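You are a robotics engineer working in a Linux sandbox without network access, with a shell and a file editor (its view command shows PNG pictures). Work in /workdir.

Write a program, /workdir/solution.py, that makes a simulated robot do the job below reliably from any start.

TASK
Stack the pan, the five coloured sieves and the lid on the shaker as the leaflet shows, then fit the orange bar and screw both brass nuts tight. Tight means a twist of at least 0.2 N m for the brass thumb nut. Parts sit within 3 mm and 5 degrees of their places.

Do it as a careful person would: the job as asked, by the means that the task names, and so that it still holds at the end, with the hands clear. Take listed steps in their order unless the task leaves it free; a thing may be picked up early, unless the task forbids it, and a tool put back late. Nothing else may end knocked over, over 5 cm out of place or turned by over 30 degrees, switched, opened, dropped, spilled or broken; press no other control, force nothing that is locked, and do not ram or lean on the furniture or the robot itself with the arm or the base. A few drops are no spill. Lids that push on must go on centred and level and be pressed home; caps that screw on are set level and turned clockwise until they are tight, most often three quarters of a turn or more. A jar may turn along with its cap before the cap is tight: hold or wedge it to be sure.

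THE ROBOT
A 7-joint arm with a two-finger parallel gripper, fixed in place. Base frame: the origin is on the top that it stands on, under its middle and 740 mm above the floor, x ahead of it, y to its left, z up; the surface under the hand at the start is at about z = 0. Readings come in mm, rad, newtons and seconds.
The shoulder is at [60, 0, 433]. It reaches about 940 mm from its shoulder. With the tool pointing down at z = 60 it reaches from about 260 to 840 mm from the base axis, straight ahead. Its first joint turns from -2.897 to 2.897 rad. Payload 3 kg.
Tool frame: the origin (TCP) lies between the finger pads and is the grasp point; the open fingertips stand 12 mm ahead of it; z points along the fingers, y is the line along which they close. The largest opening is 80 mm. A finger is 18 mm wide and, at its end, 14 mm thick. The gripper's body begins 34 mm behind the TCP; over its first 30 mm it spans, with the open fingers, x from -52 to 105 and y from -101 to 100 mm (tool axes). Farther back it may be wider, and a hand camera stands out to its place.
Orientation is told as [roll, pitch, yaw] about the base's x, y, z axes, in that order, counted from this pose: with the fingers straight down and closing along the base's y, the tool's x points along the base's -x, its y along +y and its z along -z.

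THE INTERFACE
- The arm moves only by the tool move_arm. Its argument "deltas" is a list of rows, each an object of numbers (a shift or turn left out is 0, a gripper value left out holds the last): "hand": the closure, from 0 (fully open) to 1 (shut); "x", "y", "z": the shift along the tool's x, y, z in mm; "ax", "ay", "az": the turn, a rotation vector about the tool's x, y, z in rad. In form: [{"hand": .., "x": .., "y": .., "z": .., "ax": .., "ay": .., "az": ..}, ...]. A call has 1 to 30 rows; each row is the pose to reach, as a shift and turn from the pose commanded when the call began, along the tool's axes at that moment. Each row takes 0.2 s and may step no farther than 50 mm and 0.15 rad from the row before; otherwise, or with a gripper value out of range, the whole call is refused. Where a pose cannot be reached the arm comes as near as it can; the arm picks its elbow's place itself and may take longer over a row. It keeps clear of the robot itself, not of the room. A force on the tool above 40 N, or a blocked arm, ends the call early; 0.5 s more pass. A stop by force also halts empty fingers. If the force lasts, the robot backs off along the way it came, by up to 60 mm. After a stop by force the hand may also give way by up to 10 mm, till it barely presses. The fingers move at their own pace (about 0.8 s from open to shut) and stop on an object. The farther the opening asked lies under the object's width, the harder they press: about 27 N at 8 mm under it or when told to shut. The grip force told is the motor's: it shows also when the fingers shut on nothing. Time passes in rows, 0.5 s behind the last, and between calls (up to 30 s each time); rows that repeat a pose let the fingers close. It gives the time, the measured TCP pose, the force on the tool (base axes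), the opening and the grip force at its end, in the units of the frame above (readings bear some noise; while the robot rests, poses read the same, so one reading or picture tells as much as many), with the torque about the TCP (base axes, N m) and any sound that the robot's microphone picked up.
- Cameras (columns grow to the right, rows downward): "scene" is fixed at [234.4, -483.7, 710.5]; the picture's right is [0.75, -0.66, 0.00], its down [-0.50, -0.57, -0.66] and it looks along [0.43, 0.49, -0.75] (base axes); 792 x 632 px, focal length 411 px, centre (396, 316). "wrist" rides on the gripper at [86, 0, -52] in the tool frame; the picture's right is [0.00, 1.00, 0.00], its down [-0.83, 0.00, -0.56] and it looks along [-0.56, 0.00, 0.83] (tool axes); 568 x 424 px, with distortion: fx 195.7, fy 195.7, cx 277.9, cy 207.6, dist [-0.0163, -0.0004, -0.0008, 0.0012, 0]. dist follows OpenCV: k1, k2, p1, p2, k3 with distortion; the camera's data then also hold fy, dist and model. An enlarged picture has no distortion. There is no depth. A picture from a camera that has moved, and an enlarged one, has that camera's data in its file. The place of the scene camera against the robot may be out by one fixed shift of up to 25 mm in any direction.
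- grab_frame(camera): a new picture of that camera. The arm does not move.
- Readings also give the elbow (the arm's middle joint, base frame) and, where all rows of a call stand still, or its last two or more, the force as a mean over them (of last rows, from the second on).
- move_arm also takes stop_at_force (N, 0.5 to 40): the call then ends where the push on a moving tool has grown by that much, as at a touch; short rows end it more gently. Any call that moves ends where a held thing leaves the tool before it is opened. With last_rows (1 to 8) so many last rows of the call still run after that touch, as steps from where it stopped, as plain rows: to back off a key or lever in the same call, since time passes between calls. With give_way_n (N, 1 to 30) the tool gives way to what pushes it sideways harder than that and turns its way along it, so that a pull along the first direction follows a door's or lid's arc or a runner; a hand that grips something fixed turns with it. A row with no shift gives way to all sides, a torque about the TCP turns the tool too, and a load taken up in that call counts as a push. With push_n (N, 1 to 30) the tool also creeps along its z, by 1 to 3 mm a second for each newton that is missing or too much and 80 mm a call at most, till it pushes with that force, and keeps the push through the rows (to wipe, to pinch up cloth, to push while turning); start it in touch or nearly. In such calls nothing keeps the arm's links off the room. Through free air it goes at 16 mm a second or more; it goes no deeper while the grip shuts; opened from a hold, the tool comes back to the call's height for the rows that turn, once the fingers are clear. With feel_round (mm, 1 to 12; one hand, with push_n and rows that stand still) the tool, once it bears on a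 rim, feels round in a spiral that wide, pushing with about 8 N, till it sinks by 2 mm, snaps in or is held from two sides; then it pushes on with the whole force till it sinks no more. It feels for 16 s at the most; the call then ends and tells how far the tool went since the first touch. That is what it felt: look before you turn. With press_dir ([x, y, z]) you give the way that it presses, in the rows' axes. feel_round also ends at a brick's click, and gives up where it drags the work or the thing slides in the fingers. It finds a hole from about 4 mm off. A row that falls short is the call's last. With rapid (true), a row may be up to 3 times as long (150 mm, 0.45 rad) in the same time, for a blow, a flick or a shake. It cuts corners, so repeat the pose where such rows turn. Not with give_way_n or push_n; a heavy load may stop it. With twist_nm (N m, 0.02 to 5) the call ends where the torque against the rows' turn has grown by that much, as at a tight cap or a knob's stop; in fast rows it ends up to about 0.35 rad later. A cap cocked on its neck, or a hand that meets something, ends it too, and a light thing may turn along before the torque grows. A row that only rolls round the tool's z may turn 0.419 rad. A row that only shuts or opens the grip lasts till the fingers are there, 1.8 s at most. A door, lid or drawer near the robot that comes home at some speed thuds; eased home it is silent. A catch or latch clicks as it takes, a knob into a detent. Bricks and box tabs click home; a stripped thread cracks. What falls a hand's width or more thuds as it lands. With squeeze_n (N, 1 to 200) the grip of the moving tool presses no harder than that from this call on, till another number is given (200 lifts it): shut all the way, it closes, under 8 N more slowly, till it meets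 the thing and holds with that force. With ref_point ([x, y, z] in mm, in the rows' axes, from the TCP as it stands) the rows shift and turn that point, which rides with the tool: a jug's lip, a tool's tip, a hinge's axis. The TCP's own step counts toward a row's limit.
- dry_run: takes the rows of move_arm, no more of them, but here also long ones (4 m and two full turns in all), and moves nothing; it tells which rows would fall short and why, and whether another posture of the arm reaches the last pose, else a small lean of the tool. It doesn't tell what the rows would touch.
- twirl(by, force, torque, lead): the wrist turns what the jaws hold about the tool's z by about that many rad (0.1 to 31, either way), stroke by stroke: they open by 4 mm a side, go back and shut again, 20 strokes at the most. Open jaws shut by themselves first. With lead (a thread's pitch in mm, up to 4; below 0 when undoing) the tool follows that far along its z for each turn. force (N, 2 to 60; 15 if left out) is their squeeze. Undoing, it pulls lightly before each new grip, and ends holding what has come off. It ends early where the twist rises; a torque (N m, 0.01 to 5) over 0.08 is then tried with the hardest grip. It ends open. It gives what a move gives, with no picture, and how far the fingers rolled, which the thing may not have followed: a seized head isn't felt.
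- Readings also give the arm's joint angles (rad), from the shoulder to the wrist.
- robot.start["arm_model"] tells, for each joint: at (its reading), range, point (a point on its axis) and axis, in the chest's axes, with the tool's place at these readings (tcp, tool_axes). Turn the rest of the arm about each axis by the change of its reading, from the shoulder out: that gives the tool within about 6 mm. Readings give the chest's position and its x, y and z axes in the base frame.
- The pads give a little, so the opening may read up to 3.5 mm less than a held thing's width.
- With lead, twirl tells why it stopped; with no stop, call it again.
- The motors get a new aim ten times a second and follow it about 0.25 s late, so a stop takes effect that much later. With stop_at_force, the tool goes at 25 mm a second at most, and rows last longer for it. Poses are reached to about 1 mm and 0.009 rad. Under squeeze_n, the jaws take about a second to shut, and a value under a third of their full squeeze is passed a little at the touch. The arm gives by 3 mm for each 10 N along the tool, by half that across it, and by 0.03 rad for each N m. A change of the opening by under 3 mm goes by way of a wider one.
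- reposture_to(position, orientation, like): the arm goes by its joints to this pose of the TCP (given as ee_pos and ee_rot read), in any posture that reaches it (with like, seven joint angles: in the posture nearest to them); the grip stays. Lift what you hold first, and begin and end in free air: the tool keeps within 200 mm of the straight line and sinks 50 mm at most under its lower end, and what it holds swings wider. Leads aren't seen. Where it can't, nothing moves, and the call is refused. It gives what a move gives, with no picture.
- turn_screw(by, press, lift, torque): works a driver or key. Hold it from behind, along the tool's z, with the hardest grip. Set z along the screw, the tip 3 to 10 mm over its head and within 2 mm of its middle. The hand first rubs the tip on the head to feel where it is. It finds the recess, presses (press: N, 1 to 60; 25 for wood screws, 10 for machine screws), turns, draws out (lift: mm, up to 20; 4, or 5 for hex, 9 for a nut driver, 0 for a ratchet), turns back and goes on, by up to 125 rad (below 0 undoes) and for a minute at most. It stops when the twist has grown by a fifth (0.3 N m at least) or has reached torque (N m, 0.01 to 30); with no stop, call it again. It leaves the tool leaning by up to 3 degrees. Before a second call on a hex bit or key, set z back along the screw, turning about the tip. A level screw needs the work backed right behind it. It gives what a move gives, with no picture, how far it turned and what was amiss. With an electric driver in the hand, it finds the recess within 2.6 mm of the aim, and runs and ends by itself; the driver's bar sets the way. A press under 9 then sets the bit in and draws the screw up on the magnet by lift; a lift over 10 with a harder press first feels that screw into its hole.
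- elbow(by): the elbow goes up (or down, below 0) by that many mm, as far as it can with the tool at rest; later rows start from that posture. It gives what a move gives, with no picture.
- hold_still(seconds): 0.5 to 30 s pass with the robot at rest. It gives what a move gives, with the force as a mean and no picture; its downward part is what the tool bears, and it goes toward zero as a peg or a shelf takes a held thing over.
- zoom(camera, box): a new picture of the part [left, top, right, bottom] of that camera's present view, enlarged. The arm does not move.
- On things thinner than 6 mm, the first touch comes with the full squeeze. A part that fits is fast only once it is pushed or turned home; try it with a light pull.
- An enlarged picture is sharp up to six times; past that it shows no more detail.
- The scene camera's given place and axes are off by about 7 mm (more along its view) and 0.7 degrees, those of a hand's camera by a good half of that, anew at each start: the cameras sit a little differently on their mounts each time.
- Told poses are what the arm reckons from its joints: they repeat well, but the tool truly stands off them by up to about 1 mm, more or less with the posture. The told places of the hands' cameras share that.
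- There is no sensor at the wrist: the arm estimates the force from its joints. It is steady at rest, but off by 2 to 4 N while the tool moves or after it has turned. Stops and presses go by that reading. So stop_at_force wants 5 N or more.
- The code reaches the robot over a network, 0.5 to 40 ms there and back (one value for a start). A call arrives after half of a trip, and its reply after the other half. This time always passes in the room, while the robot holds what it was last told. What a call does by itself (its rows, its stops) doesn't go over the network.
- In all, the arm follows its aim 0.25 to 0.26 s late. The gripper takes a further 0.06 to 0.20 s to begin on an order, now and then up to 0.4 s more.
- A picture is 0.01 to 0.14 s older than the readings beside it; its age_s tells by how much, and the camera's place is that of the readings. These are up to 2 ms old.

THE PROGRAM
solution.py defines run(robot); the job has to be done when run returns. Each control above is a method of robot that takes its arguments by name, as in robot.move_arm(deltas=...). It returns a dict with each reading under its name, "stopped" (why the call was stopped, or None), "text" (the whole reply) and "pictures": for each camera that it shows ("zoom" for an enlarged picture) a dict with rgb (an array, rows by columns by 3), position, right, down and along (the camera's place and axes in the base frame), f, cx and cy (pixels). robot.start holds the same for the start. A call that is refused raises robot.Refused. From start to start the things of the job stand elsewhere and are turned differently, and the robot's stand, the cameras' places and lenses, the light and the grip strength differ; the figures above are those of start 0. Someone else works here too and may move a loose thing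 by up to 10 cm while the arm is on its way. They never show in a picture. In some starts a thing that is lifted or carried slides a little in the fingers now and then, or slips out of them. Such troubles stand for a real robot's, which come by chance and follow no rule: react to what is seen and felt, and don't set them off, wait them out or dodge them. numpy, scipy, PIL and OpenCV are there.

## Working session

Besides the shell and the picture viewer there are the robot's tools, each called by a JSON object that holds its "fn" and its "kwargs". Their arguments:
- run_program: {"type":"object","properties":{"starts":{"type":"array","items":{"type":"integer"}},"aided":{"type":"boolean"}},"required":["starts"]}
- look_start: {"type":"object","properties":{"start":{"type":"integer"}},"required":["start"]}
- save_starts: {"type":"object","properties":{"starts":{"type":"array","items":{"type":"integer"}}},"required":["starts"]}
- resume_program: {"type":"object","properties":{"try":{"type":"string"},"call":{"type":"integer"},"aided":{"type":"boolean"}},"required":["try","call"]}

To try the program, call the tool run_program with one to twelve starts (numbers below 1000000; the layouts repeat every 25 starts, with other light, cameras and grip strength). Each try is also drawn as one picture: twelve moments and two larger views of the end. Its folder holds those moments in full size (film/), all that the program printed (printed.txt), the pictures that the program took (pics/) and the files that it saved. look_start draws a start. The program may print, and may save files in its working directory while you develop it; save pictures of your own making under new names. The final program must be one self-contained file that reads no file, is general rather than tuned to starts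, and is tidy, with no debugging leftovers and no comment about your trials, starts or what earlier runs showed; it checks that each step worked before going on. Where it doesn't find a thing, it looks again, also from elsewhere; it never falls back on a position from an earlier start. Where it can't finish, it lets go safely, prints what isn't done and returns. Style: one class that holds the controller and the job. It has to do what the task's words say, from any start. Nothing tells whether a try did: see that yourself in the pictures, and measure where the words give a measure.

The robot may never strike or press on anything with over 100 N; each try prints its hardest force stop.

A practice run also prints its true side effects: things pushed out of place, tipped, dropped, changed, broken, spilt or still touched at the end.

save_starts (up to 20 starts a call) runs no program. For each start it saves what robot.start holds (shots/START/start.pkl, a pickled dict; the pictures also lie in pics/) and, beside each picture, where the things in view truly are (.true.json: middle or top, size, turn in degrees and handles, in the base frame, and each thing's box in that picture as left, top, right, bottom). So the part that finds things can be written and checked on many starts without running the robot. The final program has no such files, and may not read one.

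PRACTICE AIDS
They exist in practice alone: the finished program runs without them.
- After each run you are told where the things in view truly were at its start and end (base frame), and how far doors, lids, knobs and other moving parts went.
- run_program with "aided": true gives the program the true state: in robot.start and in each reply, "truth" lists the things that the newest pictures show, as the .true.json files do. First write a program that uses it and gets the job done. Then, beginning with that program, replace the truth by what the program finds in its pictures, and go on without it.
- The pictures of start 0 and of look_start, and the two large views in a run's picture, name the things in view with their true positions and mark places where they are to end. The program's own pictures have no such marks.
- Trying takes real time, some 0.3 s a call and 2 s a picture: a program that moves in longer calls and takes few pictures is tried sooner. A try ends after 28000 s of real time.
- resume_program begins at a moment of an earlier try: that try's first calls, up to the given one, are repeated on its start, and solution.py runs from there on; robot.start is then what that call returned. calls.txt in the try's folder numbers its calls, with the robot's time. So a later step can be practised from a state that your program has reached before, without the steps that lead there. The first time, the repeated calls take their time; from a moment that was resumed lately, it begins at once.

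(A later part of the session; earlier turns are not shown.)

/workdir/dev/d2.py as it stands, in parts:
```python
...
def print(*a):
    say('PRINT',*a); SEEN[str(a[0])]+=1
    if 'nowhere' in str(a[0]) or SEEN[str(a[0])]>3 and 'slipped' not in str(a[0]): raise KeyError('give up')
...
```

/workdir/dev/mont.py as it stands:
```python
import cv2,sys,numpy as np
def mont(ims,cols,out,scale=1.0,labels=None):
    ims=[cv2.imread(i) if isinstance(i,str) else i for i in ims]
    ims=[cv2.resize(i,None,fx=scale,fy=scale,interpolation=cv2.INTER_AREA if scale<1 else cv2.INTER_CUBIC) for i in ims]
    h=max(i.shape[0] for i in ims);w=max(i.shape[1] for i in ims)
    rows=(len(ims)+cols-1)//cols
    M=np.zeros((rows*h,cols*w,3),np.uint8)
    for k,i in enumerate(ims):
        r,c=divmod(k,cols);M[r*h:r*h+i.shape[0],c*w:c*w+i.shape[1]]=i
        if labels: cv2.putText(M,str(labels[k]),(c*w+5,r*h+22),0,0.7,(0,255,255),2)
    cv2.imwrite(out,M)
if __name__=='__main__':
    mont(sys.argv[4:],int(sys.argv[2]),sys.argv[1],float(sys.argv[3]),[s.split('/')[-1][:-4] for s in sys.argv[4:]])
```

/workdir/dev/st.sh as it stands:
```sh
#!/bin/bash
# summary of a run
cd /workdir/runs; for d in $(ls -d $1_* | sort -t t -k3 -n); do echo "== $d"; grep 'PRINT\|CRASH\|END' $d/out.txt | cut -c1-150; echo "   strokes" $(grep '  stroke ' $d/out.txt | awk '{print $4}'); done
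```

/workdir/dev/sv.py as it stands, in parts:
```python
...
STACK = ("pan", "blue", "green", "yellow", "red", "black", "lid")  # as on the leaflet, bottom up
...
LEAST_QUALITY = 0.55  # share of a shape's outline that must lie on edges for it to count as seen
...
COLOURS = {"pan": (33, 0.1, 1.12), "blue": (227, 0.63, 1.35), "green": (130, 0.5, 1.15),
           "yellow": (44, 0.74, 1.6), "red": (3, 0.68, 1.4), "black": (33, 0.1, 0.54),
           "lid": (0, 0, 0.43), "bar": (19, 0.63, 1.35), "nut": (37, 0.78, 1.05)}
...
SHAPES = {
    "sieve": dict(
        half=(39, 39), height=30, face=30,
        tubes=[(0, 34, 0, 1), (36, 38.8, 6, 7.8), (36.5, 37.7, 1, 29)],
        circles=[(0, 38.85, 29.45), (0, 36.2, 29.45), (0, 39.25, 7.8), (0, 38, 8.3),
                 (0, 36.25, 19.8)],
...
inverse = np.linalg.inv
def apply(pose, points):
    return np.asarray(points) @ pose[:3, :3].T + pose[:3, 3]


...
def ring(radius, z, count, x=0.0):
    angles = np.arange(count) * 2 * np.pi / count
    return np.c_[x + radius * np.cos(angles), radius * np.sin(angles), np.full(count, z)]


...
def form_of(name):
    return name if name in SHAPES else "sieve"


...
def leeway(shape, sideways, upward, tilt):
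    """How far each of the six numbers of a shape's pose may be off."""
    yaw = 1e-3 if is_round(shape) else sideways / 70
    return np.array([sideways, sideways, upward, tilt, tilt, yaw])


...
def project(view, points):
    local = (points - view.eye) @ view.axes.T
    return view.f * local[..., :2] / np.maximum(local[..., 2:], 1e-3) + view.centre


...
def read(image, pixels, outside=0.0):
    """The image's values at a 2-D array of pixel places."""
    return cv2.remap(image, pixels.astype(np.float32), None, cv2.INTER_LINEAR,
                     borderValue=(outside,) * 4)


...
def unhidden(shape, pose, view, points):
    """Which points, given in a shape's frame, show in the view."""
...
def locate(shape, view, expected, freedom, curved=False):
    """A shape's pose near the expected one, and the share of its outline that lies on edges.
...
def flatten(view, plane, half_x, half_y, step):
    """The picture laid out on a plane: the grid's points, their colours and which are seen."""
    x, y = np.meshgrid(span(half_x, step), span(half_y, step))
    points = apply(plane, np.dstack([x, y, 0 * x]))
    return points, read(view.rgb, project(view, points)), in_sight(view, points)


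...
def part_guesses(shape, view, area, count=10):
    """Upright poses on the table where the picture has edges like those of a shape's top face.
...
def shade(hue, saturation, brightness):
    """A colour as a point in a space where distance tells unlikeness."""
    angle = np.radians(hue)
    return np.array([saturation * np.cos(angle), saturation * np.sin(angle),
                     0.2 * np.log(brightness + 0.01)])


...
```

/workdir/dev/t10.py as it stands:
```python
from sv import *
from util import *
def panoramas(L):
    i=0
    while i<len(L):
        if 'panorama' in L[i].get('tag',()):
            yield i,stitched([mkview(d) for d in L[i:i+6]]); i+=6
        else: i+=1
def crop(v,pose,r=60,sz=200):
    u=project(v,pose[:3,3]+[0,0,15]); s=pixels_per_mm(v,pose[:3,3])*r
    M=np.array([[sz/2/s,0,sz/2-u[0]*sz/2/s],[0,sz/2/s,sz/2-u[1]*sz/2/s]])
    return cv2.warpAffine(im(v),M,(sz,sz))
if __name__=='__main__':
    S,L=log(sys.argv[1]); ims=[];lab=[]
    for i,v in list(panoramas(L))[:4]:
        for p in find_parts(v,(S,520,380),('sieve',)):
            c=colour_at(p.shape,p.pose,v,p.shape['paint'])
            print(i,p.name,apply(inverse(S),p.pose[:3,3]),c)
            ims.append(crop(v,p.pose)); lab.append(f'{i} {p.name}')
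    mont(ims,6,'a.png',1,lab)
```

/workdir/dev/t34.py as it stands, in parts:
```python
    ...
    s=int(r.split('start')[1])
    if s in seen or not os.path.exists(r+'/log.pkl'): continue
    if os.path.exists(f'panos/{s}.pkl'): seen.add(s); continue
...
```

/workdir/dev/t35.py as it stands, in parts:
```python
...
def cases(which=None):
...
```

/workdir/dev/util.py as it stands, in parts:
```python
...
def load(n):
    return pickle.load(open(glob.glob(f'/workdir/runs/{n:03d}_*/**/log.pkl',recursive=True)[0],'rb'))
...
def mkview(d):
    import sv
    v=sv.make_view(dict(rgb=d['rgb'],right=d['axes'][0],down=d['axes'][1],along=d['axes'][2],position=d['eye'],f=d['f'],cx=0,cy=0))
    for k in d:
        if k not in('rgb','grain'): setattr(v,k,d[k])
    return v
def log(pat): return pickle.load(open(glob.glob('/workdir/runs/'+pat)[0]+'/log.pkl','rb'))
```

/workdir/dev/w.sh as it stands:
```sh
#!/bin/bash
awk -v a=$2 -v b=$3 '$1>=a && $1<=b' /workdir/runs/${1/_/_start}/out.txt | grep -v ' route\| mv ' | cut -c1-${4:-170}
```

```bash
cd /workdir/dev; ./st.sh 052 | cut -c1-170
```

```text
== 052_start349
  54.3 PRINT Setback: the pan slipped out of the fingers
 105.7 PRINT TEST moved blue
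 110.4 PRINT Setback: the fingers didn't close on the blue
 133.6 PRINT Setback: the blue slipped out of the fingers
 226.7 PRINT TEST moved red
 244.0 PRINT Setback: the red can't be made out in the fingers
 252.6 PRINT Setback: the red can't be made out in the fingers
 267.4 PRINT Setback: the red isn't where it was seen
 299.4 PRINT Setback: the red slipped out of the fingers
 412.5 PRINT TEST moved bar
 416.9 PRINT Setback: the fingers didn't close on the bar
 610.4 PRINT Setback: the nut slipped out of the fingers
 670.6 PRINT Setback: the nut slipped out of the fingers
 698.4 PRINT Setback: the hand can't get at the nut
 723.0 PRINT Setback: the hand can't get at the nut
 824.7 PRINT Setback: the nut is nowhere to be seen
 824.7 CRASH Traceback (most recent call last):
 824.7 END grip 43.3 real 1325 shaker [ 505.64 -214.9 ] -44.7
   strokes 0.32+
== 052_start351
  72.8 PRINT TEST moved blue
  77.5 PRINT Setback: the fingers didn't close on the blue
 175.3 PRINT TEST moved red
 194.9 PRINT Setback: the red can't be made out in the fingers
 203.6 PRINT Setback: the red can't be made out in the fingers
 219.4 PRINT Setback: the red isn't where it was seen
 307.8 PRINT Setback: the lid slipped out of the fingers
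 361.9 PRINT TEST moved bar
 367.7 PRINT Setback: the bar slipped out of the fingers
 672.4 PRINT The stack is built and clamped.
 672.4 END grip 36.3 real 875 shaker [460.05 205.14] -0.0
   strokes 0.47+ 0.52+
== 052_start354
  75.7 PRINT TEST moved blue
  80.2 PRINT Setback: the fingers didn't close on the blue
 133.1 PRINT Setback: the blue slipped out of the fingers
 248.2 PRINT TEST moved red
 262.3 PRINT Setback: the red can't be made out in the fingers
 270.9 PRINT Setback: the red can't be made out in the fingers
 286.6 PRINT Setback: the red isn't where it was seen
 316.9 PRINT Setback: the red slipped out of the fingers
 367.7 PRINT Setback: the black slipped out of the fingers
 442.8 PRINT TEST moved bar
 447.5 PRINT Setback: the fingers didn't close on the bar
 881.1 PRINT The stack is built and clamped.
 881.1 END grip 39.7 real 1348 shaker [ 470.04 -180.38] -45.0
   strokes 0.31+ 0.36+
== 052_start357
  74.9 PRINT TEST moved blue
  87.3 PRINT Setback: the blue can't be made out in the fingers
  97.3 PRINT Setback: the blue can't be made out in the fingers
 113.3 PRINT Setback: the blue isn't where it was seen
 220.4 PRINT TEST moved red
 236.7 PRINT Setback: the red can't be made out in the fingers
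 245.5 PRINT Setback: the red can't be made out in the fingers
 261.0 PRINT Setback: the red isn't where it was seen
 371.4 PRINT TEST moved bar
 375.9 PRINT Setback: the fingers didn't close on the bar
 830.8 PRINT The stack is built and clamped.
 830.8 END grip 28.9 real 1200 shaker [ 470.05 -180.09] -45.0
   strokes 0.52- 0.40- 0.50+ 0.34- 0.38- 0.38- 0.50-
```

```bash
cd /workdir/dev; ./w.sh 052_349 595 725 200 | cut -c1-200 | head -40; echo; for f in ../runs/0{38,39,43,45,46,47,52}_*/out.txt; do awk -v f=$f '/left the tool/{n=$0} /nut slipped/{split(n,a," "); s=1; p=a[4]; t=$1} s&&/exam.* nut .*True/{print substr(f,9,12),t,p,$1,$6,$8,$9; s=0}' $f; done
```

```text
 595.3   stroke 0.9 0.32+ (-74.1,0.3,233.9
 596.2   meas 133 gauge/tighten nut q0.87 (-74.1,0.5,219.7|z -0.002,0.001,1.0|x 0) d [-0.   0.5 -0.3]
 596.2 FIT nut
 596.2  plan plan_grasp 0.3s ('11.7', '(218.9,-118.5,64.5|z -0.000,0.000,-1.0|x -30)', '(218.9,-118.5,14.5|z -0.000,0.000,-1.0|x -30)', '[-1.05  1.06  0.39  1.5  -0.55  0.69 -2.26]')
 602.9   exam 134 approach nut q0.90 True (217.8,-118.1,0.0|z 0.000,0.000,1.0|x 0) d [-1.1  0.4  0. ]
 608.4  plan plan_delivery 0.3s ('3.0', '(74.4,-125.2,272.7|z -0.001,0.003,-1.0|x -30)', '(74.4,-0.2,242.7|z -0.001,0.003,-1.0|x -30)', '[-0.65  0.22 -0.07  2.24  0.03  0.69 -2.57]')
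 610.4   NOTE travel (217.0,-117.9,130.6|z -0.001,0.003,-1.0|x -30) [-0.5, -0.2, -0.3] 0.0  
 610.4 PRINT Setback: the nut slipped out of the fingers
 612.7 FIT nut
 615.6  survey 11.4s nut(190.7,-196.8,0.0) nut(404.3,113.9,0.0) leaflet [-48. 315. 132.] clutter 866
 615.6  plan plan_grasp 0.1s ('4.2', '(190.7,-196.8,64.5|z 0.000,0.000,-1.0|x -105)', '(190.7,-196.8,14.5|z 0.000,0.000,-1.0|x -105)', '[-0.83  0.93  0.    1.67 -0.    0.55 -1.36]')
 622.5   exam 141 approach nut q0.81 True (190.9,-197.2,14.0|z 0.000,0.000,-1.0|x -180) d [ 0.2 -0.4 14. ]
 622.5  plan plan_grasp 0.2s ('267.0', '(190.9,-197.2,67.3|z -0.186,0.693,-0.7|x 105)', '(190.9,-197.2,17.3|z -0.186,0.693,-0.7|x 105)', '[-1.25  1.2   0.35  1.23  0.37  1.2   0.82]')
 632.0   posture off [0. 0. 9. 6. 2. 2. 1.] [ 0.03 -0.01 -0.04 -0.    0.04  0.01 -0.02]
 632.0   exam 142 approach nut q0.83 True (191.3,-197.7,14.0|z 0.000,0.000,-1.0|x -180) d [-0.4 -0.5  0. ]
 637.8  plan set_down 1.1s ('17.6', '(60.0,-180.0,66.6|z -0.381,0.144,-0.9|x -21)', '(60.0,-180.0,16.6|z -0.381,0.144,-0.9|x -21)', '[-0.99  0.8   0.14  1.89  0.01  0.87 -2.88]')
 652.1  plan plan_grasp 0.2s ('5.7', '(60.0,-180.0,64.5|z -0.000,0.000,-1.0|x -6)', '(60.0,-180.0,14.5|z -0.000,0.000,-1.0|x -6)', '[-0.92  0.7   0.08  2.19 -0.19  0.26 -2.94]')
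 656.7   exam 143 approach nut q0.87 True (62.6,-179.7,13.5|z -0.961,0.275,0.0|x 164) d [-2.3 -1.2 13.5]
 656.7  plan plan_grasp 0.0s ('104.0', '(53.9,-177.2,67.2|z 0.418,-0.120,-0.9|x -16)', '(53.9,-177.2,17.2|z 0.418,-0.120,-0.9|x -16)', '[-0.51  0.79 -0.25  2.39 -0.01 -0.44 -2.72]')
 662.6   posture off [0. 0. 9. 7. 7. 7. 1.] [ 0.04  0.01 -0.05 -0.   -0.07 -0.    0.08]
 662.6   exam 144 approach nut q0.80 True (62.4,-180.2,13.5|z -0.961,0.277,0.0|x 164) d [0.  0.5 0.1]
 668.2  plan set_down 1.0s ('13.7', '(60.0,-180.0,66.6|z -0.381,0.144,-0.9|x -21)', '(60.0,-180.0,16.6|z -0.381,0.144,-0.9|x -21)', '[-0.99  0.8   0.14  1.89  0.01  0.87 -2.88]')
 670.6   NOTE travel (53.0,-177.8,66.9|z 0.420,-0.121,-0.9|x -16) [-1.8, 0.6, -0.6] 0.0  stopped: the held thing left the tool; the commanded pose is now the measured one
 670.6 PRINT Setback: the nut slipped out of the fingers
 672.8 FIT nut
 693.0  survey 50.9s leaflet [-48. 315. 132.] clutter 877
 698.4   exam 191 search nut q0.90 True (403.7,173.9,0.0|z 0.000,0.000,1.0|x 0) d [6.7 4.9 0. ]
 698.4  plan plan_grasp 0.1s None
 698.4  plan plan_touch 0.2s None
 698.4 PRINT Setback: the hand can't get at the nut
 720.8 FIT nut
 723.0  survey 9.5s nut(404.4,114.5,0.0) leaflet [-48. 315. 132.] clutter 862
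 723.0  plan plan_grasp 0.1s None
 723.0  plan plan_touch 0.1s None
 723.0 PRINT Setback: the hand can't get at the nut

038_start302 546.8 (167.9,-117.9,250.9|z 562.0 q0.86 (207.6,-34.0,0.0|z 0.000,0.000,1.0|x
046_start339 326.6  340.6 q0.91 (186.2,2.6,0.0|z 0.000,0.000,1.0|x
046_start341 305.5  323.9 q0.91 (-69.2,-124.9,0.0|z 0.000,0.000,1.0|x
052_start349 610.4 (-0.5,-37.5,188.8|z 622.5 q0.81 (190.9,-197.2,14.0|z 0.000,0.000,-1.0|x
052_start349 670.6 (53.0,-177.8,66.9|z 698.4 q0.90 (403.7,173.9,0.0|z 0.000,0.000,1.0|x
```

```bash
cd /workdir/dev; cat > t39.py <<'E'
from t35 import *
import json
NM={'sieve pan':'pan','sieve lid':'lid','clamp bar':'bar','brass thumb nut':'nut','black thumb nut':'blacknut',**{c+' sieve':c for c in STACK[1:6]}}
TR={}
for f in glob.glob('/workdir/shots/*/pics/*.true.json'):
    s=int(f.split('/')[3])%25
    for t in json.load(open(f))['things']:
        if t['name'] in NM: TR.setdefault(s,[]).append((NM[t['name']],np.array(t['centre'][:2])))
def rgbs(circles,shape,pose,v):
    out=[]
    for x,r,z in circles:
        p=ring(r,z,60,x); p=apply(pose,p[unhidden(shape,pose,v,p)])
        if len(p): out.append(np.median(read(v.rgb,project(v,p)[None]),1)[0])
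    return out
R=[]
for s,S,v,foot,line in cases():
    A=(S,520,380); grid,rgb,seen=flatten(v,*A,4); wood=np.median(rgb[seen&(np.linalg.norm(grid-S[:3,3],axis=-1)<280)],0)
    for form in('sieve','lid','bar','nut'):
        sh=SHAPES[form]
        for g in part_guesses(sh,v,A):
            pose,q=locate(sh,v,g,leeway(sh,4,1.5,.01))
            if q<=LEAST_QUALITY: continue
            l=apply(inverse(S),pose[:3,3])
            if abs(l[0])<100 and abs(l[1])<60: continue
            d,n=min((np.linalg.norm(c-pose[:2,3]),n) for n,c in TR[s%25])
            if d>10: n='blacknut' if form=='nut' and abs(l[0]-404)<10 else '?'
            R.append((s,form,n,q,l.round(),wood,rgbs(sh['paint'],sh,pose,v),rgbs(sh.get('steel',()),sh,pose,v)))
pickle.dump(R,open('col3.pkl','wb')); print(len(R))
E
timeout 570 python3 t39.py
```

```text
1024
```

```bash
cd /workdir/dev; cat > t40.py <<'E'
from sv import *
from util import *
R=pickle.load(open('col3.pkl','rb'))
W=np.array([r[5] for r in R]); W0=np.exp(np.median(np.log(W),0)); print('wood',W0,W.min(0),W.max(0))
def seen(r,mode):
    g=np.ones(3)
    if mode: g=W0/r[5]
    if mode==1: g=g/g.mean()
    f=lambda L:np.array([shade(*cv2.cvtColor((x[None]*g/150).astype(np.float32),cv2.COLOR_RGB2HSV)[0,0]) for x in L])
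    p,st=f(r[6]),f(r[7])
    if not len(p): return None
    return np.r_[max(p[:,:2],key=np.linalg.norm),p[:,2].mean()-(st[:,2].mean() if len(st) else 0)]
if __name__=='__main__':
  for mode in(0,1,2):
    print('mode',mode); G={}
    for r in R:
        x=seen(r,mode)
        if x is not None: G.setdefault((r[1],r[2]),[]).append(x)
    C={n:shade(*COLOURS[n]) if mode==0 else np.median(G[form_of(n),n],0) for n in COLOURS}
    for (form,n),X in sorted(G.items()):
        X=np.array(X); D={m:np.linalg.norm(X-C[m],axis=1) for m in C if form_of(m)==form}
        if n in D:
            o=[D[m] for m in D if m!=n]; print(' ',n,len(X),'doubt med %.2f max %.2f'%(np.median(D[n]),D[n].max()),'margin %.2f'%(np.min(o,0)-D[n]).min() if o else '','bright',np.exp(5*np.array([X[:,2].min(),X[:,2].max()])))
        else: print('  FALSE',form,n,len(X),'min',np.sort(np.min(list(D.values()),0))[:4],'bright',np.exp(5*np.array([X[:,2].min(),X[:,2].max()])))
E
python3 t40.py
```

```text
wood [174.72 138.56  96.74] [123.5   96.49  65.39] [234.64 186.38 126.62]
mode 0Traceback (most recent call last):
  File "/workdir/dev/t40.py", line 17, in <module>
    x=seen(r,mode)
  File "/workdir/dev/t40.py", line 10, in seen
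    p,st=f(r[6]),f(r[7])
         ~^^^^^^
  File "/workdir/dev/t40.py", line 9, in <lambda>
    f=lambda L:np.array([shade(*cv2.cvtColor((x[None]*g/150).astype(np.float32),cv2.COLOR_RGB2HSV)[0,0]) for x in L])
                                ~~~~~~~~~~~~^^^^^^^^^^^^^^^^^^^^^^^^^^^^^^^^^^^^^^^^^^^^^^^^^^^^^^
cv2.error: OpenCV(4.12.0) /io/opencv/modules/imgproc/src/color.simd_helpers.hpp:92: error: (-15:Bad number of channels) in function 'cv::impl::{anonymous}::CvtHelper<VScn, VDcn, VDepth, sizePolicy>::CvtHelper(cv::InputArray, cv::OutputArray, int) [with VScn = cv::impl::{anonymous}::Set<3, 4>; VDcn = cv::impl::{anonymous}::Set<3>; VDepth = cv::impl::{anonymous}::Set<0, 5>; cv::impl::{anonymous}::SizePolicy sizePolicy = cv::impl::<unnamed>::NONE; cv::InputArray = const cv::_InputArray&; cv::OutputArray = const cv::_OutputArray&]'
> Invalid number of channels in input image:
>     'VScn::contains(scn)'
> where
>     'scn' is 1
```

```bash
cd /workdir/dev; sed -i 's/(x\[None\]\*g/(x.reshape(1,1,3)*g/' t40.py; python3 t40.py
```

```text
wood [174.72 138.56  96.74] [123.5   96.49  65.39] [234.64 186.38 126.62]
mode 0
  FALSE bar ? 1 min [0.11] bright [1.26 1.26]
  bar 86 doubt med 0.08 max 0.20  bright [1.11 1.71]
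  FALSE lid ? 2 min [0.13 0.17] bright [0.73 1.  ]
  lid 86 doubt med 0.11 max 0.32  bright [0.34 1.06]
  FALSE nut ? 3 min [0.28 0.32 0.67] bright [0.93 1.31]
  FALSE nut blacknut 172 min [0.33 0.33 0.35 0.35] bright [0.23 0.51]
  nut 169 doubt med 0.09 max 0.39  bright [0.67 1.43]
  FALSE sieve ? 4 min [0.03 0.06 0.07 0.14] bright [0.6  1.64]
  black 84 doubt med 0.09 max 0.37 margin -0.02 bright [0.45 0.72]
  blue 85 doubt med 0.05 max 0.17 margin 0.40 bright [1.06 1.69]
  green 86 doubt med 0.06 max 0.18 margin 0.21 bright [1.01 1.6 ]
  pan 83 doubt med 0.07 max 0.20 margin 0.04 bright [0.99 1.36]
  red 86 doubt med 0.05 max 0.11 margin 0.37 bright [1.16 1.73]
  yellow 77 doubt med 0.09 max 0.30 margin 0.05 bright [1.34 2.15]
mode 1
  FALSE bar ? 1 min [0.12] bright [1.2 1.2]
  bar 86 doubt med 0.07 max 0.18  bright [1.11 1.81]
  FALSE lid ? 2 min [0.07 0.11] bright [0.73 1.03]
  lid 86 doubt med 0.06 max 0.14  bright [0.34 1.04]
  FALSE nut ? 3 min [0.22 0.31 0.68] bright [0.97 1.31]
  FALSE nut blacknut 172 min [0.35 0.36 0.37 0.37] bright [0.23 0.52]
  nut 169 doubt med 0.06 max 0.44  bright [0.65 1.46]
  FALSE sieve ? 4 min [0.03 0.04 0.07 0.1 ] bright [0.6  1.65]
  black 84 doubt med 0.05 max 0.20 margin -0.09 bright [0.45 0.73]
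  blue 85 doubt med 0.04 max 0.12 margin 0.41 bright [1.06 1.89]
  green 86 doubt med 0.05 max 0.15 margin 0.20 bright [1.  1.6]
  pan 83 doubt med 0.05 max 0.15 margin -0.00 bright [1.01 1.36]
  red 86 doubt med 0.03 max 0.08 margin 0.40 bright [1.16 1.73]
  yellow 77 doubt med 0.07 max 0.42 margin -0.14 bright [1.34 2.15]
mode 2
  FALSE bar ? 1 min [0.11] bright [1.34 1.34]
  bar 86 doubt med 0.06 max 0.18  bright [1.27 1.76]
  FALSE lid ? 2 min [0.07 0.11] bright [0.63 1.  ]
  lid 86 doubt med 0.05 max 0.12  bright [0.4  0.93]
  FALSE nut ? 3 min [0.23 0.31 0.68] bright [1.15 1.43]
  FALSE nut blacknut 172 min [0.35 0.36 0.36 0.36] bright [0.26 0.49]
  nut 169 doubt med 0.06 max 0.43  bright [0.69 1.4 ]
  FALSE sieve ? 4 min [0.03 0.04 0.07 0.1 ] bright [0.6  1.65]
  black 84 doubt med 0.05 max 0.20 margin -0.09 bright [0.45 0.73]
  blue 85 doubt med 0.04 max 0.12 margin 0.41 bright [1.06 1.89]
  green 86 doubt med 0.05 max 0.15 margin 0.20 bright [1.  1.6]
  pan 83 doubt med 0.05 max 0.15 margin -0.00 bright [1.01 1.35]
  red 86 doubt med 0.03 max 0.08 margin 0.40 bright [1.16 1.73]
  yellow 77 doubt med 0.07 max 0.42 margin -0.14 bright [1.34 2.15]
```

```bash
cd /workdir/dev; cat > t41.py <<'E'
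from t35 import *
import os
exec(open('t39.py').read().split("R=[]")[0].split("import json")[1].replace("json.load","__import__('json').load"))
wood={r[0]:r[5] for r in pickle.load(open('col3.pkl','rb'))}
R=[];seen=set()
for r in sorted(glob.glob('/workdir/runs/0[3-9]*_start*'),reverse=True):
    s=int(r.split('start')[1])
    if s in seen or s not in wood or not os.path.exists(r+'/log.pkl'): continue
    S,L=pickle.load(open(r+'/log.pkl','rb'))
    E=[(i,d) for i,d in enumerate(L) if 'examine' in d.get('tag',()) and 'approach' in d['tag'] and d.get('quality',0)>.7]
    if len(E)<8: continue
    seen.add(s)
    for i,d in E:
        v=mkview(d); form=form_of(d['name']); sh=SHAPES[form]
        R.append((s,form,d['name'],d['quality'],r[14:17]+'_%d:%d'%(s,i),wood[s],rgbs(sh['paint'],sh,d['pose'],v),rgbs(sh.get('steel',()),sh,d['pose'],v)))
pickle.dump(R,open('col4.pkl','wb')); print(len(seen),len(R))
E
python3 t41.py; sed -i "s/open('col3.pkl','rb')/open(sys.argv[1],'rb')/; s/for mode in(0,1,2)/for mode in(0,1)/" t40.py; python3 t40.py col4.pkl; cat > t42.py <<'E'
from t40 import *
C={n:shade(*COLOURS[n]) for n in COLOURS}
for r in R:
    x=seen(r,0)
    if x is None or r[2] not in C: continue
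    D={m:np.linalg.norm(x-C[m]) for m in C if form_of(m)==r[1]}; o=min([D[m] for m in D if m!=r[2]],default=1)
    if D[r[2]]>.24 or o-D[r[2]]<.07: print(r[0],r[2],'q%.2f'%r[3],r[4],'%.2f %.2f'%(D[r[2]],o),'wood',r[5].round(),*[np.ravel(a).round() for a in r[6]+r[7]])
E
python3 t42.py col3.pkl; python3 t42.py col4.pkl
```

```text
78 967
wood [173.78 137.    94.55] [123.5   96.49  65.39] [234.64 186.38 126.62]
mode 0
  bar 115 doubt med 0.15 max 0.38  bright [0.53 1.71]
  lid 92 doubt med 0.09 max 0.26  bright [0.24 0.82]
  nut 191 doubt med 0.13 max 0.24  bright [0.52 1.34]
  black 79 doubt med 0.08 max 0.24 margin 0.03 bright [0.33 0.67]
  blue 131 doubt med 0.04 max 0.17 margin 0.41 bright [0.87 1.88]
  green 88 doubt med 0.06 max 0.14 margin 0.38 bright [0.96 1.59]
  pan 93 doubt med 0.08 max 0.25 margin 0.01 bright [0.83 1.27]
  red 96 doubt med 0.05 max 0.14 margin 0.38 bright [1.17 1.8 ]
  yellow 82 doubt med 0.08 max 0.22 margin 0.24 bright [1.21 2.23]
mode 1
  bar 115 doubt med 0.04 max 0.58  bright [0.5  1.79]
  lid 92 doubt med 0.06 max 0.14  bright [0.24 0.78]
  nut 191 doubt med 0.05 max 0.17  bright [0.53 1.26]
  black 79 doubt med 0.04 max 0.17 margin -0.02 bright [0.34 0.67]
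  blue 131 doubt med 0.04 max 0.16 margin 0.37 bright [0.94 1.92]
  green 88 doubt med 0.04 max 0.10 margin 0.36 bright [0.96 1.62]
  pan 93 doubt med 0.04 max 0.20 margin 0.02 bright [0.84 1.27]
  red 96 doubt med 0.03 max 0.08 margin 0.46 bright [1.17 1.8 ]
  yellow 82 doubt med 0.04 max 0.31 margin 0.19 bright [1.21 2.23]
wood [174.72 138.56  96.74] [123.5   96.49  65.39] [234.64 186.38 126.62]
1 pan q0.66 [285.  95.   0.] 0.18 0.24 wood [143. 121.  93.] [213. 220. 229.] [ 96. 100. 105.] [170. 179. 192.] [84. 87. 92.]
1 black q0.69 [-312.  101.   -0.] 0.20 0.26 wood [143. 121.  93.] [67. 63. 61.] [29. 30. 32.] [ 97. 102. 107.] [74. 77. 80.]
2 black q0.74 [-303.  206.   -1.] 0.12 0.17 wood [195. 149.  94.] [73. 67. 57.] [35. 34. 32.] [88. 87. 81.] [77. 74. 69.]
3 black q0.75 [ -71. -112.    0.] 0.09 0.12 wood [150. 113.  80.] [67. 61. 62.] [66. 63. 64.] [102.  98.  99.] [87. 85. 85.]
4 pan q0.67 [188.  74.  -0.] 0.16 0.21 wood [164. 131.  97.] [253. 253. 251.] [134. 136. 142.] [254. 254. 254.] [110. 112. 119.]
5 black q0.69 [-258.   63.   -0.] 0.20 0.25 wood [149. 128.  98.] [100. 101. 101.] [35. 37. 39.] [133. 141. 146.] [82. 87. 91.]
5 pan q0.66 [289.  56.   0.] 0.14 0.20 wood [149. 128.  98.] [227. 232. 232.] [130. 136. 136.] [234. 245. 248.] [ 98.  98. 100.]
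8 pan q0.62 [276.  89.   0.] 0.16 0.21 wood [186. 159. 122.] [249. 251. 250.] [121. 126. 128.] [246. 252. 253.] [105. 109. 111.]
8 black q0.73 [-327.   79.   -0.] 0.17 0.24 wood [186. 159. 122.] [97. 96. 92.] [45. 46. 48.] [160. 166. 169.] [112. 116. 117.]
10 pan q0.62 [283. -23.  -0.] 0.11 0.18 wood [180. 147. 109.] [239. 238. 238.] [137. 136. 139.] [241. 243. 248.] [106. 105. 104.]
12 black q0.76 [-306.  190.   -1.] 0.12 0.18 wood [146. 109.  73.] [77. 67. 60.] [32. 29. 29.] [101.  95.  92.] [78. 74. 70.]
14 pan q0.68 [273. 218.   0.] 0.14 0.20 wood [176. 141. 103.] [192. 186. 186.] [82. 82. 86.] [179. 176. 181.] [74. 74. 76.]
14 black q0.73 [ -46. -170.   -1.] 0.11 0.14 wood [176. 141. 103.] [81. 78. 80.] [94. 92. 94.] [155. 151. 150.] [106. 105. 104.]
15 pan q0.66 [297.  97.   0.] 0.15 0.20 wood [142. 118.  83.] [203. 211. 209.] [78. 84. 81.] [179. 190. 187.] [73. 76. 75.]
18 black q0.76 [-299.  185.   -0.] 0.12 0.18 wood [152. 117.  77.] [86. 76. 67.] [32. 30. 26.] [112. 106.  97.] [78. 72. 67.]
19 pan q0.61 [286. 101.   0.] 0.12 0.19 wood [172. 141. 104.] [238. 236. 233.] [109. 110. 111.] [232. 234. 236.] [87. 87. 87.]
20 yellow q0.81 [  -3. -139.   -0.] 0.26 0.44 wood [186. 160. 123.] [254. 248. 121.] [171. 165.  99.] [162. 167. 169.] [120. 118.  98.]
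20 pan q0.74 [252. 267.  -0.] 0.20 0.24 wood [186. 160. 123.] [154. 154. 155.] [ 95. 100. 106.] [130. 135. 141.] [89. 94. 99.]
20 black q0.75 [-325.  134.   -0.] 0.20 0.26 wood [186. 160. 123.] [108. 109. 103.] [47. 50. 53.] [171. 179. 184.] [124. 129. 133.]
21 black q0.59 [-258.  138.   -1.] 0.13 0.17 wood [227. 180. 127.] [161. 140. 125.] [54. 49. 47.] [189. 182. 176.] [124. 118. 112.]
22 pan q0.71 [ 321. -182.    1.] 0.09 0.16 wood [188. 148. 104.] [109.  97.  88.] [97. 97. 96.] [105. 104. 102.] [87. 87. 88.]
22 black q0.76 [-328.  146.   -0.] 0.23 0.28 wood [188. 148. 104.] [88. 73. 60.] [33. 31. 29.] [131. 124. 118.] [90. 86. 81.]
23 black q0.87 [ -11. -193.    0.] 0.10 0.14 wood [160. 115.  77.] [71. 61. 58.] [89. 78. 73.] [135. 120. 111.] [105.  94.  88.]
39 black q0.78 [ -46. -171.    0.] 0.08 0.11 wood [145. 112.  76.] [70. 68. 67.] [75. 73. 71.] [109. 104.  99.] [93. 90. 86.]
48 pan q0.65 [296. 136.   0.] 0.14 0.18 wood [210. 171. 122.] [252. 251. 249.] [111. 117. 116.] [243. 250. 252.] [110. 115. 118.]
48 black q0.85 [ -10. -193.    0.] 0.06 0.11 wood [210. 171. 122.] [84. 82. 81.] [106. 105. 100.] [160. 159. 152.] [123. 122. 116.]
302 nut q0.57 [70. 70. -0.] 0.39 1.00 wood [178. 143.  98.] [254. 253. 135.] [177. 152.  97.]
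304 black q0.71 [-307.  104.    0.] 0.21 0.26 wood [169. 127.  84.] [90. 75. 62.] [40. 37. 34.] [131. 121. 113.] [97. 90. 81.]
305 black q0.71 [-258.   61.   -0.] 0.12 0.17 wood [137.  97.  65.] [72. 62. 57.] [43. 38. 36.] [99. 90. 84.] [87. 78. 73.]
306 black q0.60 [-187.   32.   -1.] 0.09 0.13 wood [187. 147. 101.] [139. 128. 115.] [52. 51. 48.] [168. 164. 158.] [101.  97.  92.]
308 black q0.59 [-327.   79.   -0.] 0.26 0.30 wood [181. 159. 124.] [105. 106. 106.] [42. 46. 50.] [152. 163. 174.] [107. 114. 122.]
308 lid q0.82 [135.  66.  -0.] 0.25 1.00 wood [181. 159. 124.] [129. 141. 157.]
310 black q0.68 [-298.  142.    0.] 0.18 0.22 wood [175. 128.  88.] [106.  88.  76.] [40. 35. 33.] [130. 118. 110.] [95. 85. 78.]
311 black q0.64 [-321.  191.   -1.] 0.13 0.19 wood [235. 186. 127.] [122. 108.  94.] [46. 45. 43.] [162. 157. 149.] [113. 108. 102.]
312 pan q0.65 [311. 134.   1.] 0.20 0.25 wood [152. 126.  92.] [192. 197. 203.] [83. 87. 92.] [139. 149. 158.] [76. 80. 85.]
314 black q0.76 [ -46. -170.   -0.] 0.05 0.11 wood [205. 163. 112.] [89. 84. 82.] [103.  98.  96.] [175. 168. 159.] [114. 105.  99.]
318 pan q0.66 [280. 126.   1.] 0.16 0.20 wood [174. 147. 113.] [232. 232. 231.] [118. 120. 125.] [231. 237. 243.] [103. 105. 110.]
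318 black q0.79 [-300.  183.   -0.] 0.19 0.25 wood [174. 147. 113.] [93. 92. 94.] [38. 39. 41.] [138. 142. 148.] [ 95.  98. 102.]
319 black q0.67 [-293.   74.    0.] 0.14 0.20 wood [184. 145.  98.] [109.  94.  84.] [40. 38. 35.] [157. 151. 142.] [96. 93. 86.]
320 black q0.73 [-325.  133.   -0.] 0.24 0.28 wood [169. 123.  81.] [86. 71. 57.] [41. 35. 31.] [129. 112.  98.] [95. 82. 71.]
321 pan q0.77 [ 122. -184.   -0.] 0.13 0.20 wood [168. 137. 100.] [208. 210. 211.] [142. 144. 147.] [177. 185. 194.] [110. 114. 123.]
324 black q0.72 [-328.   76.   -0.] 0.17 0.23 wood [167. 134.  90.] [98. 85. 72.] [38. 36. 33.] [140. 137. 126.] [99. 95. 86.]
326 pan q0.65 [283.  94.   1.] 0.17 0.22 wood [162. 135. 100.] [210. 211. 208.] [114. 118. 122.] [202. 213. 220.] [85. 87. 93.]
327 black q0.80 [-303.  206.   -1.] 0.19 0.23 wood [159. 116.  79.] [79. 65. 56.] [34. 29. 27.] [105.  94.  86.] [79. 70. 63.]
328 black q0.70 [ -71. -113.    0.] 0.06 0.11 wood [170. 134.  95.] [88. 82. 80.] [72. 66. 64.] [150. 142. 135.] [92. 85. 78.]
329 black q0.73 [-305.  105.    0.] 0.16 0.22 wood [188. 148. 103.] [103.  89.  76.] [42. 39. 37.] [154. 147. 139.] [103.  97.  92.]
330 pan q0.72 [290.  54.  -0.] 0.12 0.18 wood [180. 148. 103.] [249. 250. 248.] [109. 112. 111.] [238. 246. 246.] [96. 98. 96.]
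337 black q0.73 [-305.  190.   -0.] 0.10 0.13 wood [177. 139.  94.] [108.  95.  88.] [55. 51. 48.] [121. 116. 109.] [108. 104.  97.]
337 yellow q0.88 [  12. -181.   -0.] 0.30 0.35 wood [177. 139.  94.] [243. 236. 148.] [197. 178. 110.] [145. 133. 119.] [134. 120.  89.]
339 black q0.76 [ -46. -170.   -1.] 0.11 0.13 wood [169. 124.  81.] [79. 70. 65.] [87. 78. 70.] [144. 130. 116.] [92. 83. 76.]
340 pan q0.65 [295.  98.   0.] 0.13 0.18 wood [188. 152. 110.] [233. 232. 230.] [100. 101. 102.] [232. 234. 238.] [85. 87. 87.]
341 pan q0.66 [233. 115.   1.] 0.18 0.24 wood [124.  96.  70.] [194. 203. 210.] [89. 92. 95.] [167. 179. 194.] [63. 64. 64.]
342 black q0.69 [-338.  114.   -0.] 0.13 0.20 wood [161. 136. 101.] [109. 108. 109.] [40. 41. 42.] [148. 152. 152.] [107. 109. 108.]
343 pan q0.67 [281. 127.   1.] 0.12 0.18 wood [175. 137.  97.] [227. 222. 219.] [122. 120. 124.] [243. 242. 241.] [101. 100. 102.]
343 black q0.73 [-299.  183.   -0.] 0.14 0.20 wood [175. 137.  97.] [106.  92.  81.] [45. 41. 37.] [154. 144. 136.] [111. 103.  95.]
344 black q0.69 [-295.   75.   -1.] 0.37 0.35 wood [210. 141.  88.] [112.  81.  59.] [58. 45. 40.] [173. 142. 126.] [117.  96.  84.]
344 lid q0.82 [164. 127.  -0.] 0.32 1.00 wood [210. 141.  88.] [144. 116. 104.]
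346 black q0.70 [-256.  137.   -0.] 0.21 0.25 wood [153. 127.  96.] [102. 102. 104.] [34. 36. 39.] [134. 138. 144.] [84. 87. 90.]
346 pan q0.80 [ 122. -184.    0.] 0.20 0.26 wood [153. 127.  96.] [151. 155. 163.] [107. 111. 118.] [ 99. 102. 106.] [ 94.  97. 103.]
348 black q0.85 [ -11. -194.    1.] 0.07 0.12 wood [181. 139.  94.] [79. 72. 67.] [95. 87. 82.] [148. 137. 126.] [110. 103.  96.]
349 yellow q0.83 [  37. -141.   -0.] 0.28 0.37 wood [201. 144.  90.] [252. 233. 141.] [211. 186. 113.] [161. 138. 114.] [157. 131.  92.]
349 black q0.74 [-327.   76.   -0.] 0.21 0.26 wood [201. 144.  90.] [115.  98.  79.] [47. 41. 35.] [170. 154. 138.] [118. 105.  92.]
351 black q0.73 [-313.  102.   -1.] 0.25 0.29 wood [171. 131.  86.] [95. 79. 62.] [41. 38. 34.] [139. 131. 118.] [105.  97.  87.]
352 nut q0.61 [70. 69. -0.] 0.36 1.00 wood [184. 146. 100.] [254. 254. 176.] [139. 115.  80.]
353 pan q0.66 [261. 226.  -0.] 0.16 0.20 wood [188. 161. 125.] [199. 197. 195.] [103. 106. 109.] [192. 201. 212.] [89. 91. 95.]
353 black q0.70 [ -71. -112.    1.] 0.20 0.22 wood [188. 161. 125.] [93. 93. 96.] [80. 83. 88.] [173. 180. 187.] [ 93.  95. 100.]
353 nut q0.75 [113. 159.  -0.] 0.39 1.00 wood [188. 161. 125.] [249. 249. 192.] [142. 121.  86.]
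355 black q0.65 [-259.   61.    0.] 0.13 0.19 wood [198. 153.  99.] [109.  97.  83.] [41. 38. 36.] [166. 157. 152.] [82. 77. 74.]
wood [173.78 137.    94.55] [123.5   96.49  65.39] [234.64 186.38 126.62]
354 pan q0.83 052_354:17 0.20 0.24 wood [142. 116.  84.] [185. 196. 206.] [90. 94. 99.] [156. 164. 172.] [ 98. 103. 107.]
354 black q0.91 052_354:92 0.21 0.25 wood [142. 116.  84.] [60. 61. 62.] [39. 40. 44.] [92. 95. 97.] [91. 93. 93.]
354 black q0.93 052_354:100 0.19 0.23 wood [142. 116.  84.] [66. 66. 68.] [43. 44. 48.] [94. 96. 98.] [89. 90. 89.]
349 pan q0.84 052_349:17 0.08 0.12 wood [201. 144.  90.] [192. 176. 160.] [102.  95.  86.] [237. 221. 208.] [95. 88. 80.]
349 pan q0.84 052_349:26 0.14 0.19 wood [201. 144.  90.] [224. 211. 193.] [84. 74. 64.] [197. 185. 171.] [87. 79. 70.]
349 nut q0.87 052_349:143 0.24 1.00 wood [201. 144.  90.] [161.  97.  30.] [140.  68.   1.]
360 pan q0.82 047_360:17 0.05 0.11 wood [162. 128.  91.] [128. 125. 120.] [93. 90. 89.] [157. 157. 158.] [87. 83. 83.]
359 pan q0.79 047_359:30 0.10 0.15 wood [175. 140. 103.] [254. 254. 254.] [66. 65. 66.] [251. 250. 252.] [67. 65. 65.]
358 pan q0.75 047_358:17 0.05 0.12 wood [188. 146.  98.] [219. 210. 205.] [72. 70. 68.] [218. 211. 209.] [80. 77. 76.]
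356 pan q0.81 047_356:17 0.08 0.15 wood [167. 133.  92.] [225. 226. 225.] [96. 95. 94.] [208. 212. 215.] [95. 96. 94.]
353 pan q0.79 047_353:23 0.21 0.22 wood [188. 161. 125.] [183. 185. 197.] [69. 70. 77.] [186. 201. 216.] [82. 87. 89.]
353 black q0.94 047_353:66 0.19 0.26 wood [188. 161. 125.] [79. 79. 83.] [48. 49. 53.] [143. 149. 156.] [119. 124. 128.]
352 pan q0.85 047_352:23 0.04 0.10 wood [184. 146. 100.] [133. 133. 127.] [61. 58. 55.] [132. 128. 125.] [74. 72. 67.]
350 pan q0.77 047_350:17 0.18 0.22 wood [181. 150. 110.] [254. 254. 254.] [116. 122. 126.] [254. 254. 254.] [105. 108. 109.]
350 black q0.87 047_350:55 0.12 0.19 wood [181. 150. 110.] [103. 102. 104.] [38. 37. 37.] [135. 136. 137.] [98. 99. 97.]
347 pan q0.77 046_347:17 0.15 0.18 wood [195. 162. 121.] [182. 185. 190.] [87. 89. 90.] [211. 218. 225.] [82. 83. 84.]
346 pan q0.81 046_346:17 0.21 0.24 wood [153. 127.  96.] [147. 154. 163.] [80. 85. 90.] [155. 161. 172.] [79. 82. 87.]
346 black q0.90 046_346:58 0.18 0.23 wood [153. 127.  96.] [89. 91. 97.] [33. 34. 35.] [116. 119. 124.] [84. 85. 87.]
345 pan q0.79 046_345:17 0.07 0.13 wood [163. 128.  92.] [158. 157. 163.] [68. 64. 64.] [179. 179. 188.] [62. 59. 58.]
345 pan q0.83 046_345:21 0.14 0.17 wood [163. 128.  92.] [172. 169. 177.] [70. 67. 69.] [172. 172. 180.] [90. 87. 89.]
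345 black q0.90 046_345:46 0.09 0.15 wood [163. 128.  92.] [96. 93. 96.] [36. 33. 34.] [119. 116. 116.] [78. 75. 74.]
344 pan q0.81 046_344:29 0.15 0.22 wood [210. 141.  88.] [254. 243. 224.] [107.  90.  80.] [193. 168. 154.] [102.  85.  76.]
344 lid q0.93 046_344:59 0.26 1.00 wood [210. 141.  88.] [82. 66. 61.]
343 pan q0.77 046_343:17 0.13 0.19 wood [175. 137.  97.] [247. 245. 243.] [93. 93. 95.] [229. 226. 226.] [83. 83. 84.]
342 pan q0.85 046_342:17 0.16 0.20 wood [161. 136. 101.] [196. 204. 209.] [86. 88. 89.] [220. 231. 238.] [80. 82. 82.]
342 pan q0.84 046_342:19 0.20 0.23 wood [161. 136. 101.] [210. 219. 223.] [105. 112. 116.] [233. 244. 250.] [106. 111. 113.]
342 black q0.91 046_342:51 0.15 0.20 wood [161. 136. 101.] [107. 110. 112.] [36. 36. 36.] [128. 132. 132.] [96. 96. 95.]
341 pan q0.85 046_341:23 0.21 0.25 wood [124.  96.  70.] [161. 172. 182.] [64. 66. 67.] [134. 145. 155.] [68. 69. 71.]
341 black q0.94 046_341:48 0.20 0.23 wood [124.  96.  70.] [59. 61. 65.] [31. 31. 31.] [73. 73. 72.] [73. 71. 68.]
340 pan q0.83 046_340:29 0.11 0.12 wood [188. 152. 110.] [120. 119. 118.] [77. 80. 76.] [136. 139. 141.] [94. 98. 97.]
339 pan q0.80 046_339:24 0.05 0.10 wood [169. 124.  81.] [216. 201. 190.] [73. 69. 65.] [218. 203. 191.] [87. 81. 75.]
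338 pan q0.75 046_338:97 0.07 0.12 wood [209. 166. 117.] [239. 234. 230.] [76. 75. 72.] [238. 236. 236.] [86. 88. 86.]
337 pan q0.87 046_337:17 0.08 0.15 wood [177. 139.  94.] [172. 171. 169.] [82. 82. 81.] [138. 139. 138.] [96. 96. 96.]
337 black q0.97 046_337:53 0.06 0.11 wood [177. 139.  94.] [89. 83. 80.] [56. 51. 48.] [118. 112. 105.] [97. 91. 83.]
321 pan q0.71 045_321:17 0.15 0.18 wood [168. 137. 100.] [187. 191. 196.] [65. 67. 68.] [206. 212. 217.] [73. 66. 62.]
312 pan q0.78 045_312:17 0.22 0.24 wood [152. 126.  92.] [171. 182. 195.] [74. 80. 84.] [184. 198. 211.] [80. 85. 90.]
312 black q0.96 045_312:79 0.16 0.23 wood [152. 126.  92.] [53. 55. 57.] [32. 30. 31.] [92. 94. 93.] [78. 80. 78.]
310 pan q0.72 045_310:17 0.07 0.11 wood [175. 128.  88.] [138. 130. 124.] [79. 72. 67.] [169. 162. 157.] [79. 73. 69.]
310 black q0.94 045_310:70 0.11 0.17 wood [175. 128.  88.] [90. 81. 78.] [33. 29. 27.] [104.  94.  87.] [82. 73. 66.]
336 pan q0.78 043_336:17 0.14 0.19 wood [183. 146. 107.] [237. 233. 230.] [82. 82. 86.] [228. 223. 224.] [84. 84. 86.]
335 pan q0.73 043_335:17 0.16 0.20 wood [173. 141. 105.] [164. 164. 165.] [113. 116. 120.] [204. 206. 212.] [83. 84. 84.]
333 pan q0.79 043_333:17 0.15 0.20 wood [182. 148. 112.] [255. 255. 255.] [122. 122. 128.] [255. 255. 255.] [107. 108. 113.]
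331 pan q0.76 043_331:17 0.08 0.13 wood [151. 120.  82.] [201. 199. 196.] [61. 60. 60.] [215. 215. 214.] [63. 61. 60.]
330 pan q0.78 043_330:17 0.15 0.19 wood [180. 148. 103.] [213. 220. 219.] [82. 86. 86.] [195. 204. 206.] [86. 89. 87.]
330 black q0.88 043_330:49 0.14 0.20 wood [180. 148. 103.] [88. 89. 91.] [39. 38. 38.] [144. 145. 144.] [85. 83. 79.]
329 pan q0.78 043_329:17 0.08 0.13 wood [188. 148. 103.] [163. 160. 159.] [87. 86. 86.] [208. 210. 212.] [75. 73. 73.]
328 pan q0.84 043_328:17 0.09 0.12 wood [170. 134.  95.] [194. 189. 189.] [109. 108. 108.] [219. 215. 216.] [123. 121. 123.]
326 pan q0.79 043_326:17 0.17 0.21 wood [162. 135. 100.] [252. 253. 254.] [74. 77. 80.] [241. 247. 252.] [76. 78. 81.]
324 pan q0.85 039_324:17 0.07 0.13 wood [167. 134.  90.] [191. 189. 179.] [97. 98. 91.] [194. 192. 184.] [98. 99. 94.]
322 pan q0.81 039_322:17 0.10 0.12 wood [153. 122.  90.] [137. 136. 137.] [64. 63. 63.] [174. 173. 178.] [66. 64. 65.]
320 pan q0.92 039_320:19 0.07 0.13 wood [169. 123.  81.] [193. 183. 173.] [92. 84. 77.] [182. 173. 164.] [107.  98.  90.]
320 pan q0.92 039_320:26 0.07 0.14 wood [169. 123.  81.] [199. 188. 176.] [95. 87. 80.] [183. 174. 164.] [106.  98.  90.]
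320 black q0.91 039_320:53 0.13 0.18 wood [169. 123.  81.] [103.  93.  88.] [40. 33. 31.] [122. 107.  94.] [93. 79. 68.]
318 pan q0.82 039_318:17 0.23 0.25 wood [174. 147. 113.] [238. 242. 245.] [82. 87. 93.] [239. 244. 246.] [84. 89. 95.]
317 pan q0.96 039_317:17 0.06 0.11 wood [160. 127.  90.] [116. 107.  99.] [71. 70. 68.] [115. 114. 113.] [85. 83. 82.]
315 pan q0.78 039_315:17 0.13 0.18 wood [192. 154. 114.] [255. 255. 255.] [105. 106. 108.] [254. 254. 254.] [103. 105. 106.]
311 pan q0.78 038_311:17 0.09 0.16 wood [235. 186. 127.] [255. 255. 254.] [101. 102. 100.] [254. 254. 254.] [91. 92. 89.]
309 pan q0.77 038_309:23 0.13 0.17 wood [147. 118.  84.] [224. 229. 229.] [61. 62. 62.] [217. 225. 229.] [63. 66. 65.]
308 pan q0.80 038_308:35 0.25 0.27 wood [181. 159. 124.] [133. 140. 142.] [ 88.  96. 104.] [118. 128. 135.] [106. 114. 122.]
308 black q0.93 038_308:62 0.24 0.29 wood [181. 159. 124.] [56. 60. 65.] [42. 46. 47.] [104. 113. 120.] [104. 111. 115.]
303 pan q0.75 038_303:17 0.09 0.11 wood [154. 125.  88.] [195. 192. 188.] [87. 87. 86.] [250. 250. 248.] [93. 93. 93.]
303 black q0.86 038_303:44 0.08 0.13 wood [154. 125.  88.] [133. 131. 129.] [40. 40. 39.] [139. 138. 134.] [90. 88. 84.]
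7 pan q0.77 037_7:17 0.12 0.19 wood [177. 145.  99.] [255. 255. 254.] [ 97. 101.  99.] [255. 254. 254.] [76. 77. 74.]
7 pan q0.79 037_7:77 0.05 0.09 wood [177. 145.  99.] [128. 122. 114.] [96. 98. 93.] [158. 162. 157.] [103. 104.  94.]
48 pan q0.89 037_48:37 0.09 0.12 wood [210. 171. 122.] [134. 135. 130.] [85. 87. 88.] [138. 146. 149.] [ 99. 103. 103.]
48 pan q0.88 037_48:55 0.16 0.21 wood [210. 171. 122.] [228. 236. 235.] [88. 92. 94.] [194. 200. 202.] [95. 99. 99.]
48 pan q0.83 037_48:57 0.11 0.15 wood [210. 171. 122.] [251. 253. 252.] [75. 76. 75.] [229. 242. 249.] [79. 83. 85.]
3 black q0.94 037_3:44 0.08 0.15 wood [150. 113.  80.] [62. 59. 60.] [49. 48. 49.] [92. 87. 87.] [93. 89. 89.]
3 black q0.90 037_3:70 0.11 0.16 wood [150. 113.  80.] [66. 63. 65.] [42. 40. 42.] [86. 83. 83.] [78. 75. 74.]
21 pan q0.77 037_21:17 0.06 0.12 wood [227. 180. 127.] [215. 212. 208.] [90. 88. 85.] [244. 240. 239.] [83. 80. 79.]
15 pan q0.86 037_15:17 0.16 0.21 wood [142. 118.  83.] [197. 205. 204.] [83. 89. 88.] [195. 205. 204.] [63. 69. 67.]
15 pan q0.84 037_15:126 0.13 0.15 wood [142. 118.  83.] [134. 140. 137.] [62. 65. 63.] [150. 161. 160.] [71. 74. 70.]
4 pan q0.84 034_4:17 0.17 0.21 wood [164. 131.  97.] [196. 197. 205.] [85. 87. 91.] [200. 203. 214.] [81. 81. 84.]
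10 pan q0.76 034_10:17 0.13 0.17 wood [180. 147. 109.] [198. 199. 203.] [95. 96. 97.] [226. 230. 236.] [91. 90. 90.]
10 black q0.88 034_10:42 0.13 0.20 wood [180. 147. 109.] [110. 109. 113.] [44. 43. 42.] [153. 152. 153.] [114. 112. 111.]
6 pan q0.80 033_6:26 0.06 0.12 wood [152. 121.  86.] [159. 155. 151.] [84. 81. 80.] [152. 153. 150.] [95. 93. 86.]
6 black q0.91 033_6:106 0.07 0.12 wood [152. 121.  86.] [112. 111. 111.] [44. 42. 42.] [122. 119. 116.] [92. 87. 82.]
13 pan q0.78 033_13:17 0.12 0.16 wood [195. 157. 113.] [246. 246. 245.] [84. 85. 86.] [254. 254. 251.] [87. 88. 87.]
12 pan q0.90 033_12:17 0.07 0.14 wood [146. 109.  73.] [165. 161. 160.] [79. 75. 75.] [140. 134. 135.] [92. 89. 88.]
12 bar q0.72 033_12:151 0.38 1.00 wood [146. 109.  73.] [63. 54. 48.] [75. 66. 58.] [99. 83. 69.]
19 pan q0.84 030_19:17 0.17 0.22 wood [172. 141. 104.] [246. 245. 249.] [117. 121. 126.] [253. 253. 253.] [92. 92. 95.]
1 pan q0.88 030_1:17 0.24 0.27 wood [143. 121.  93.] [210. 215. 222.] [62. 67. 72.] [189. 198. 210.] [66. 72. 77.]
```

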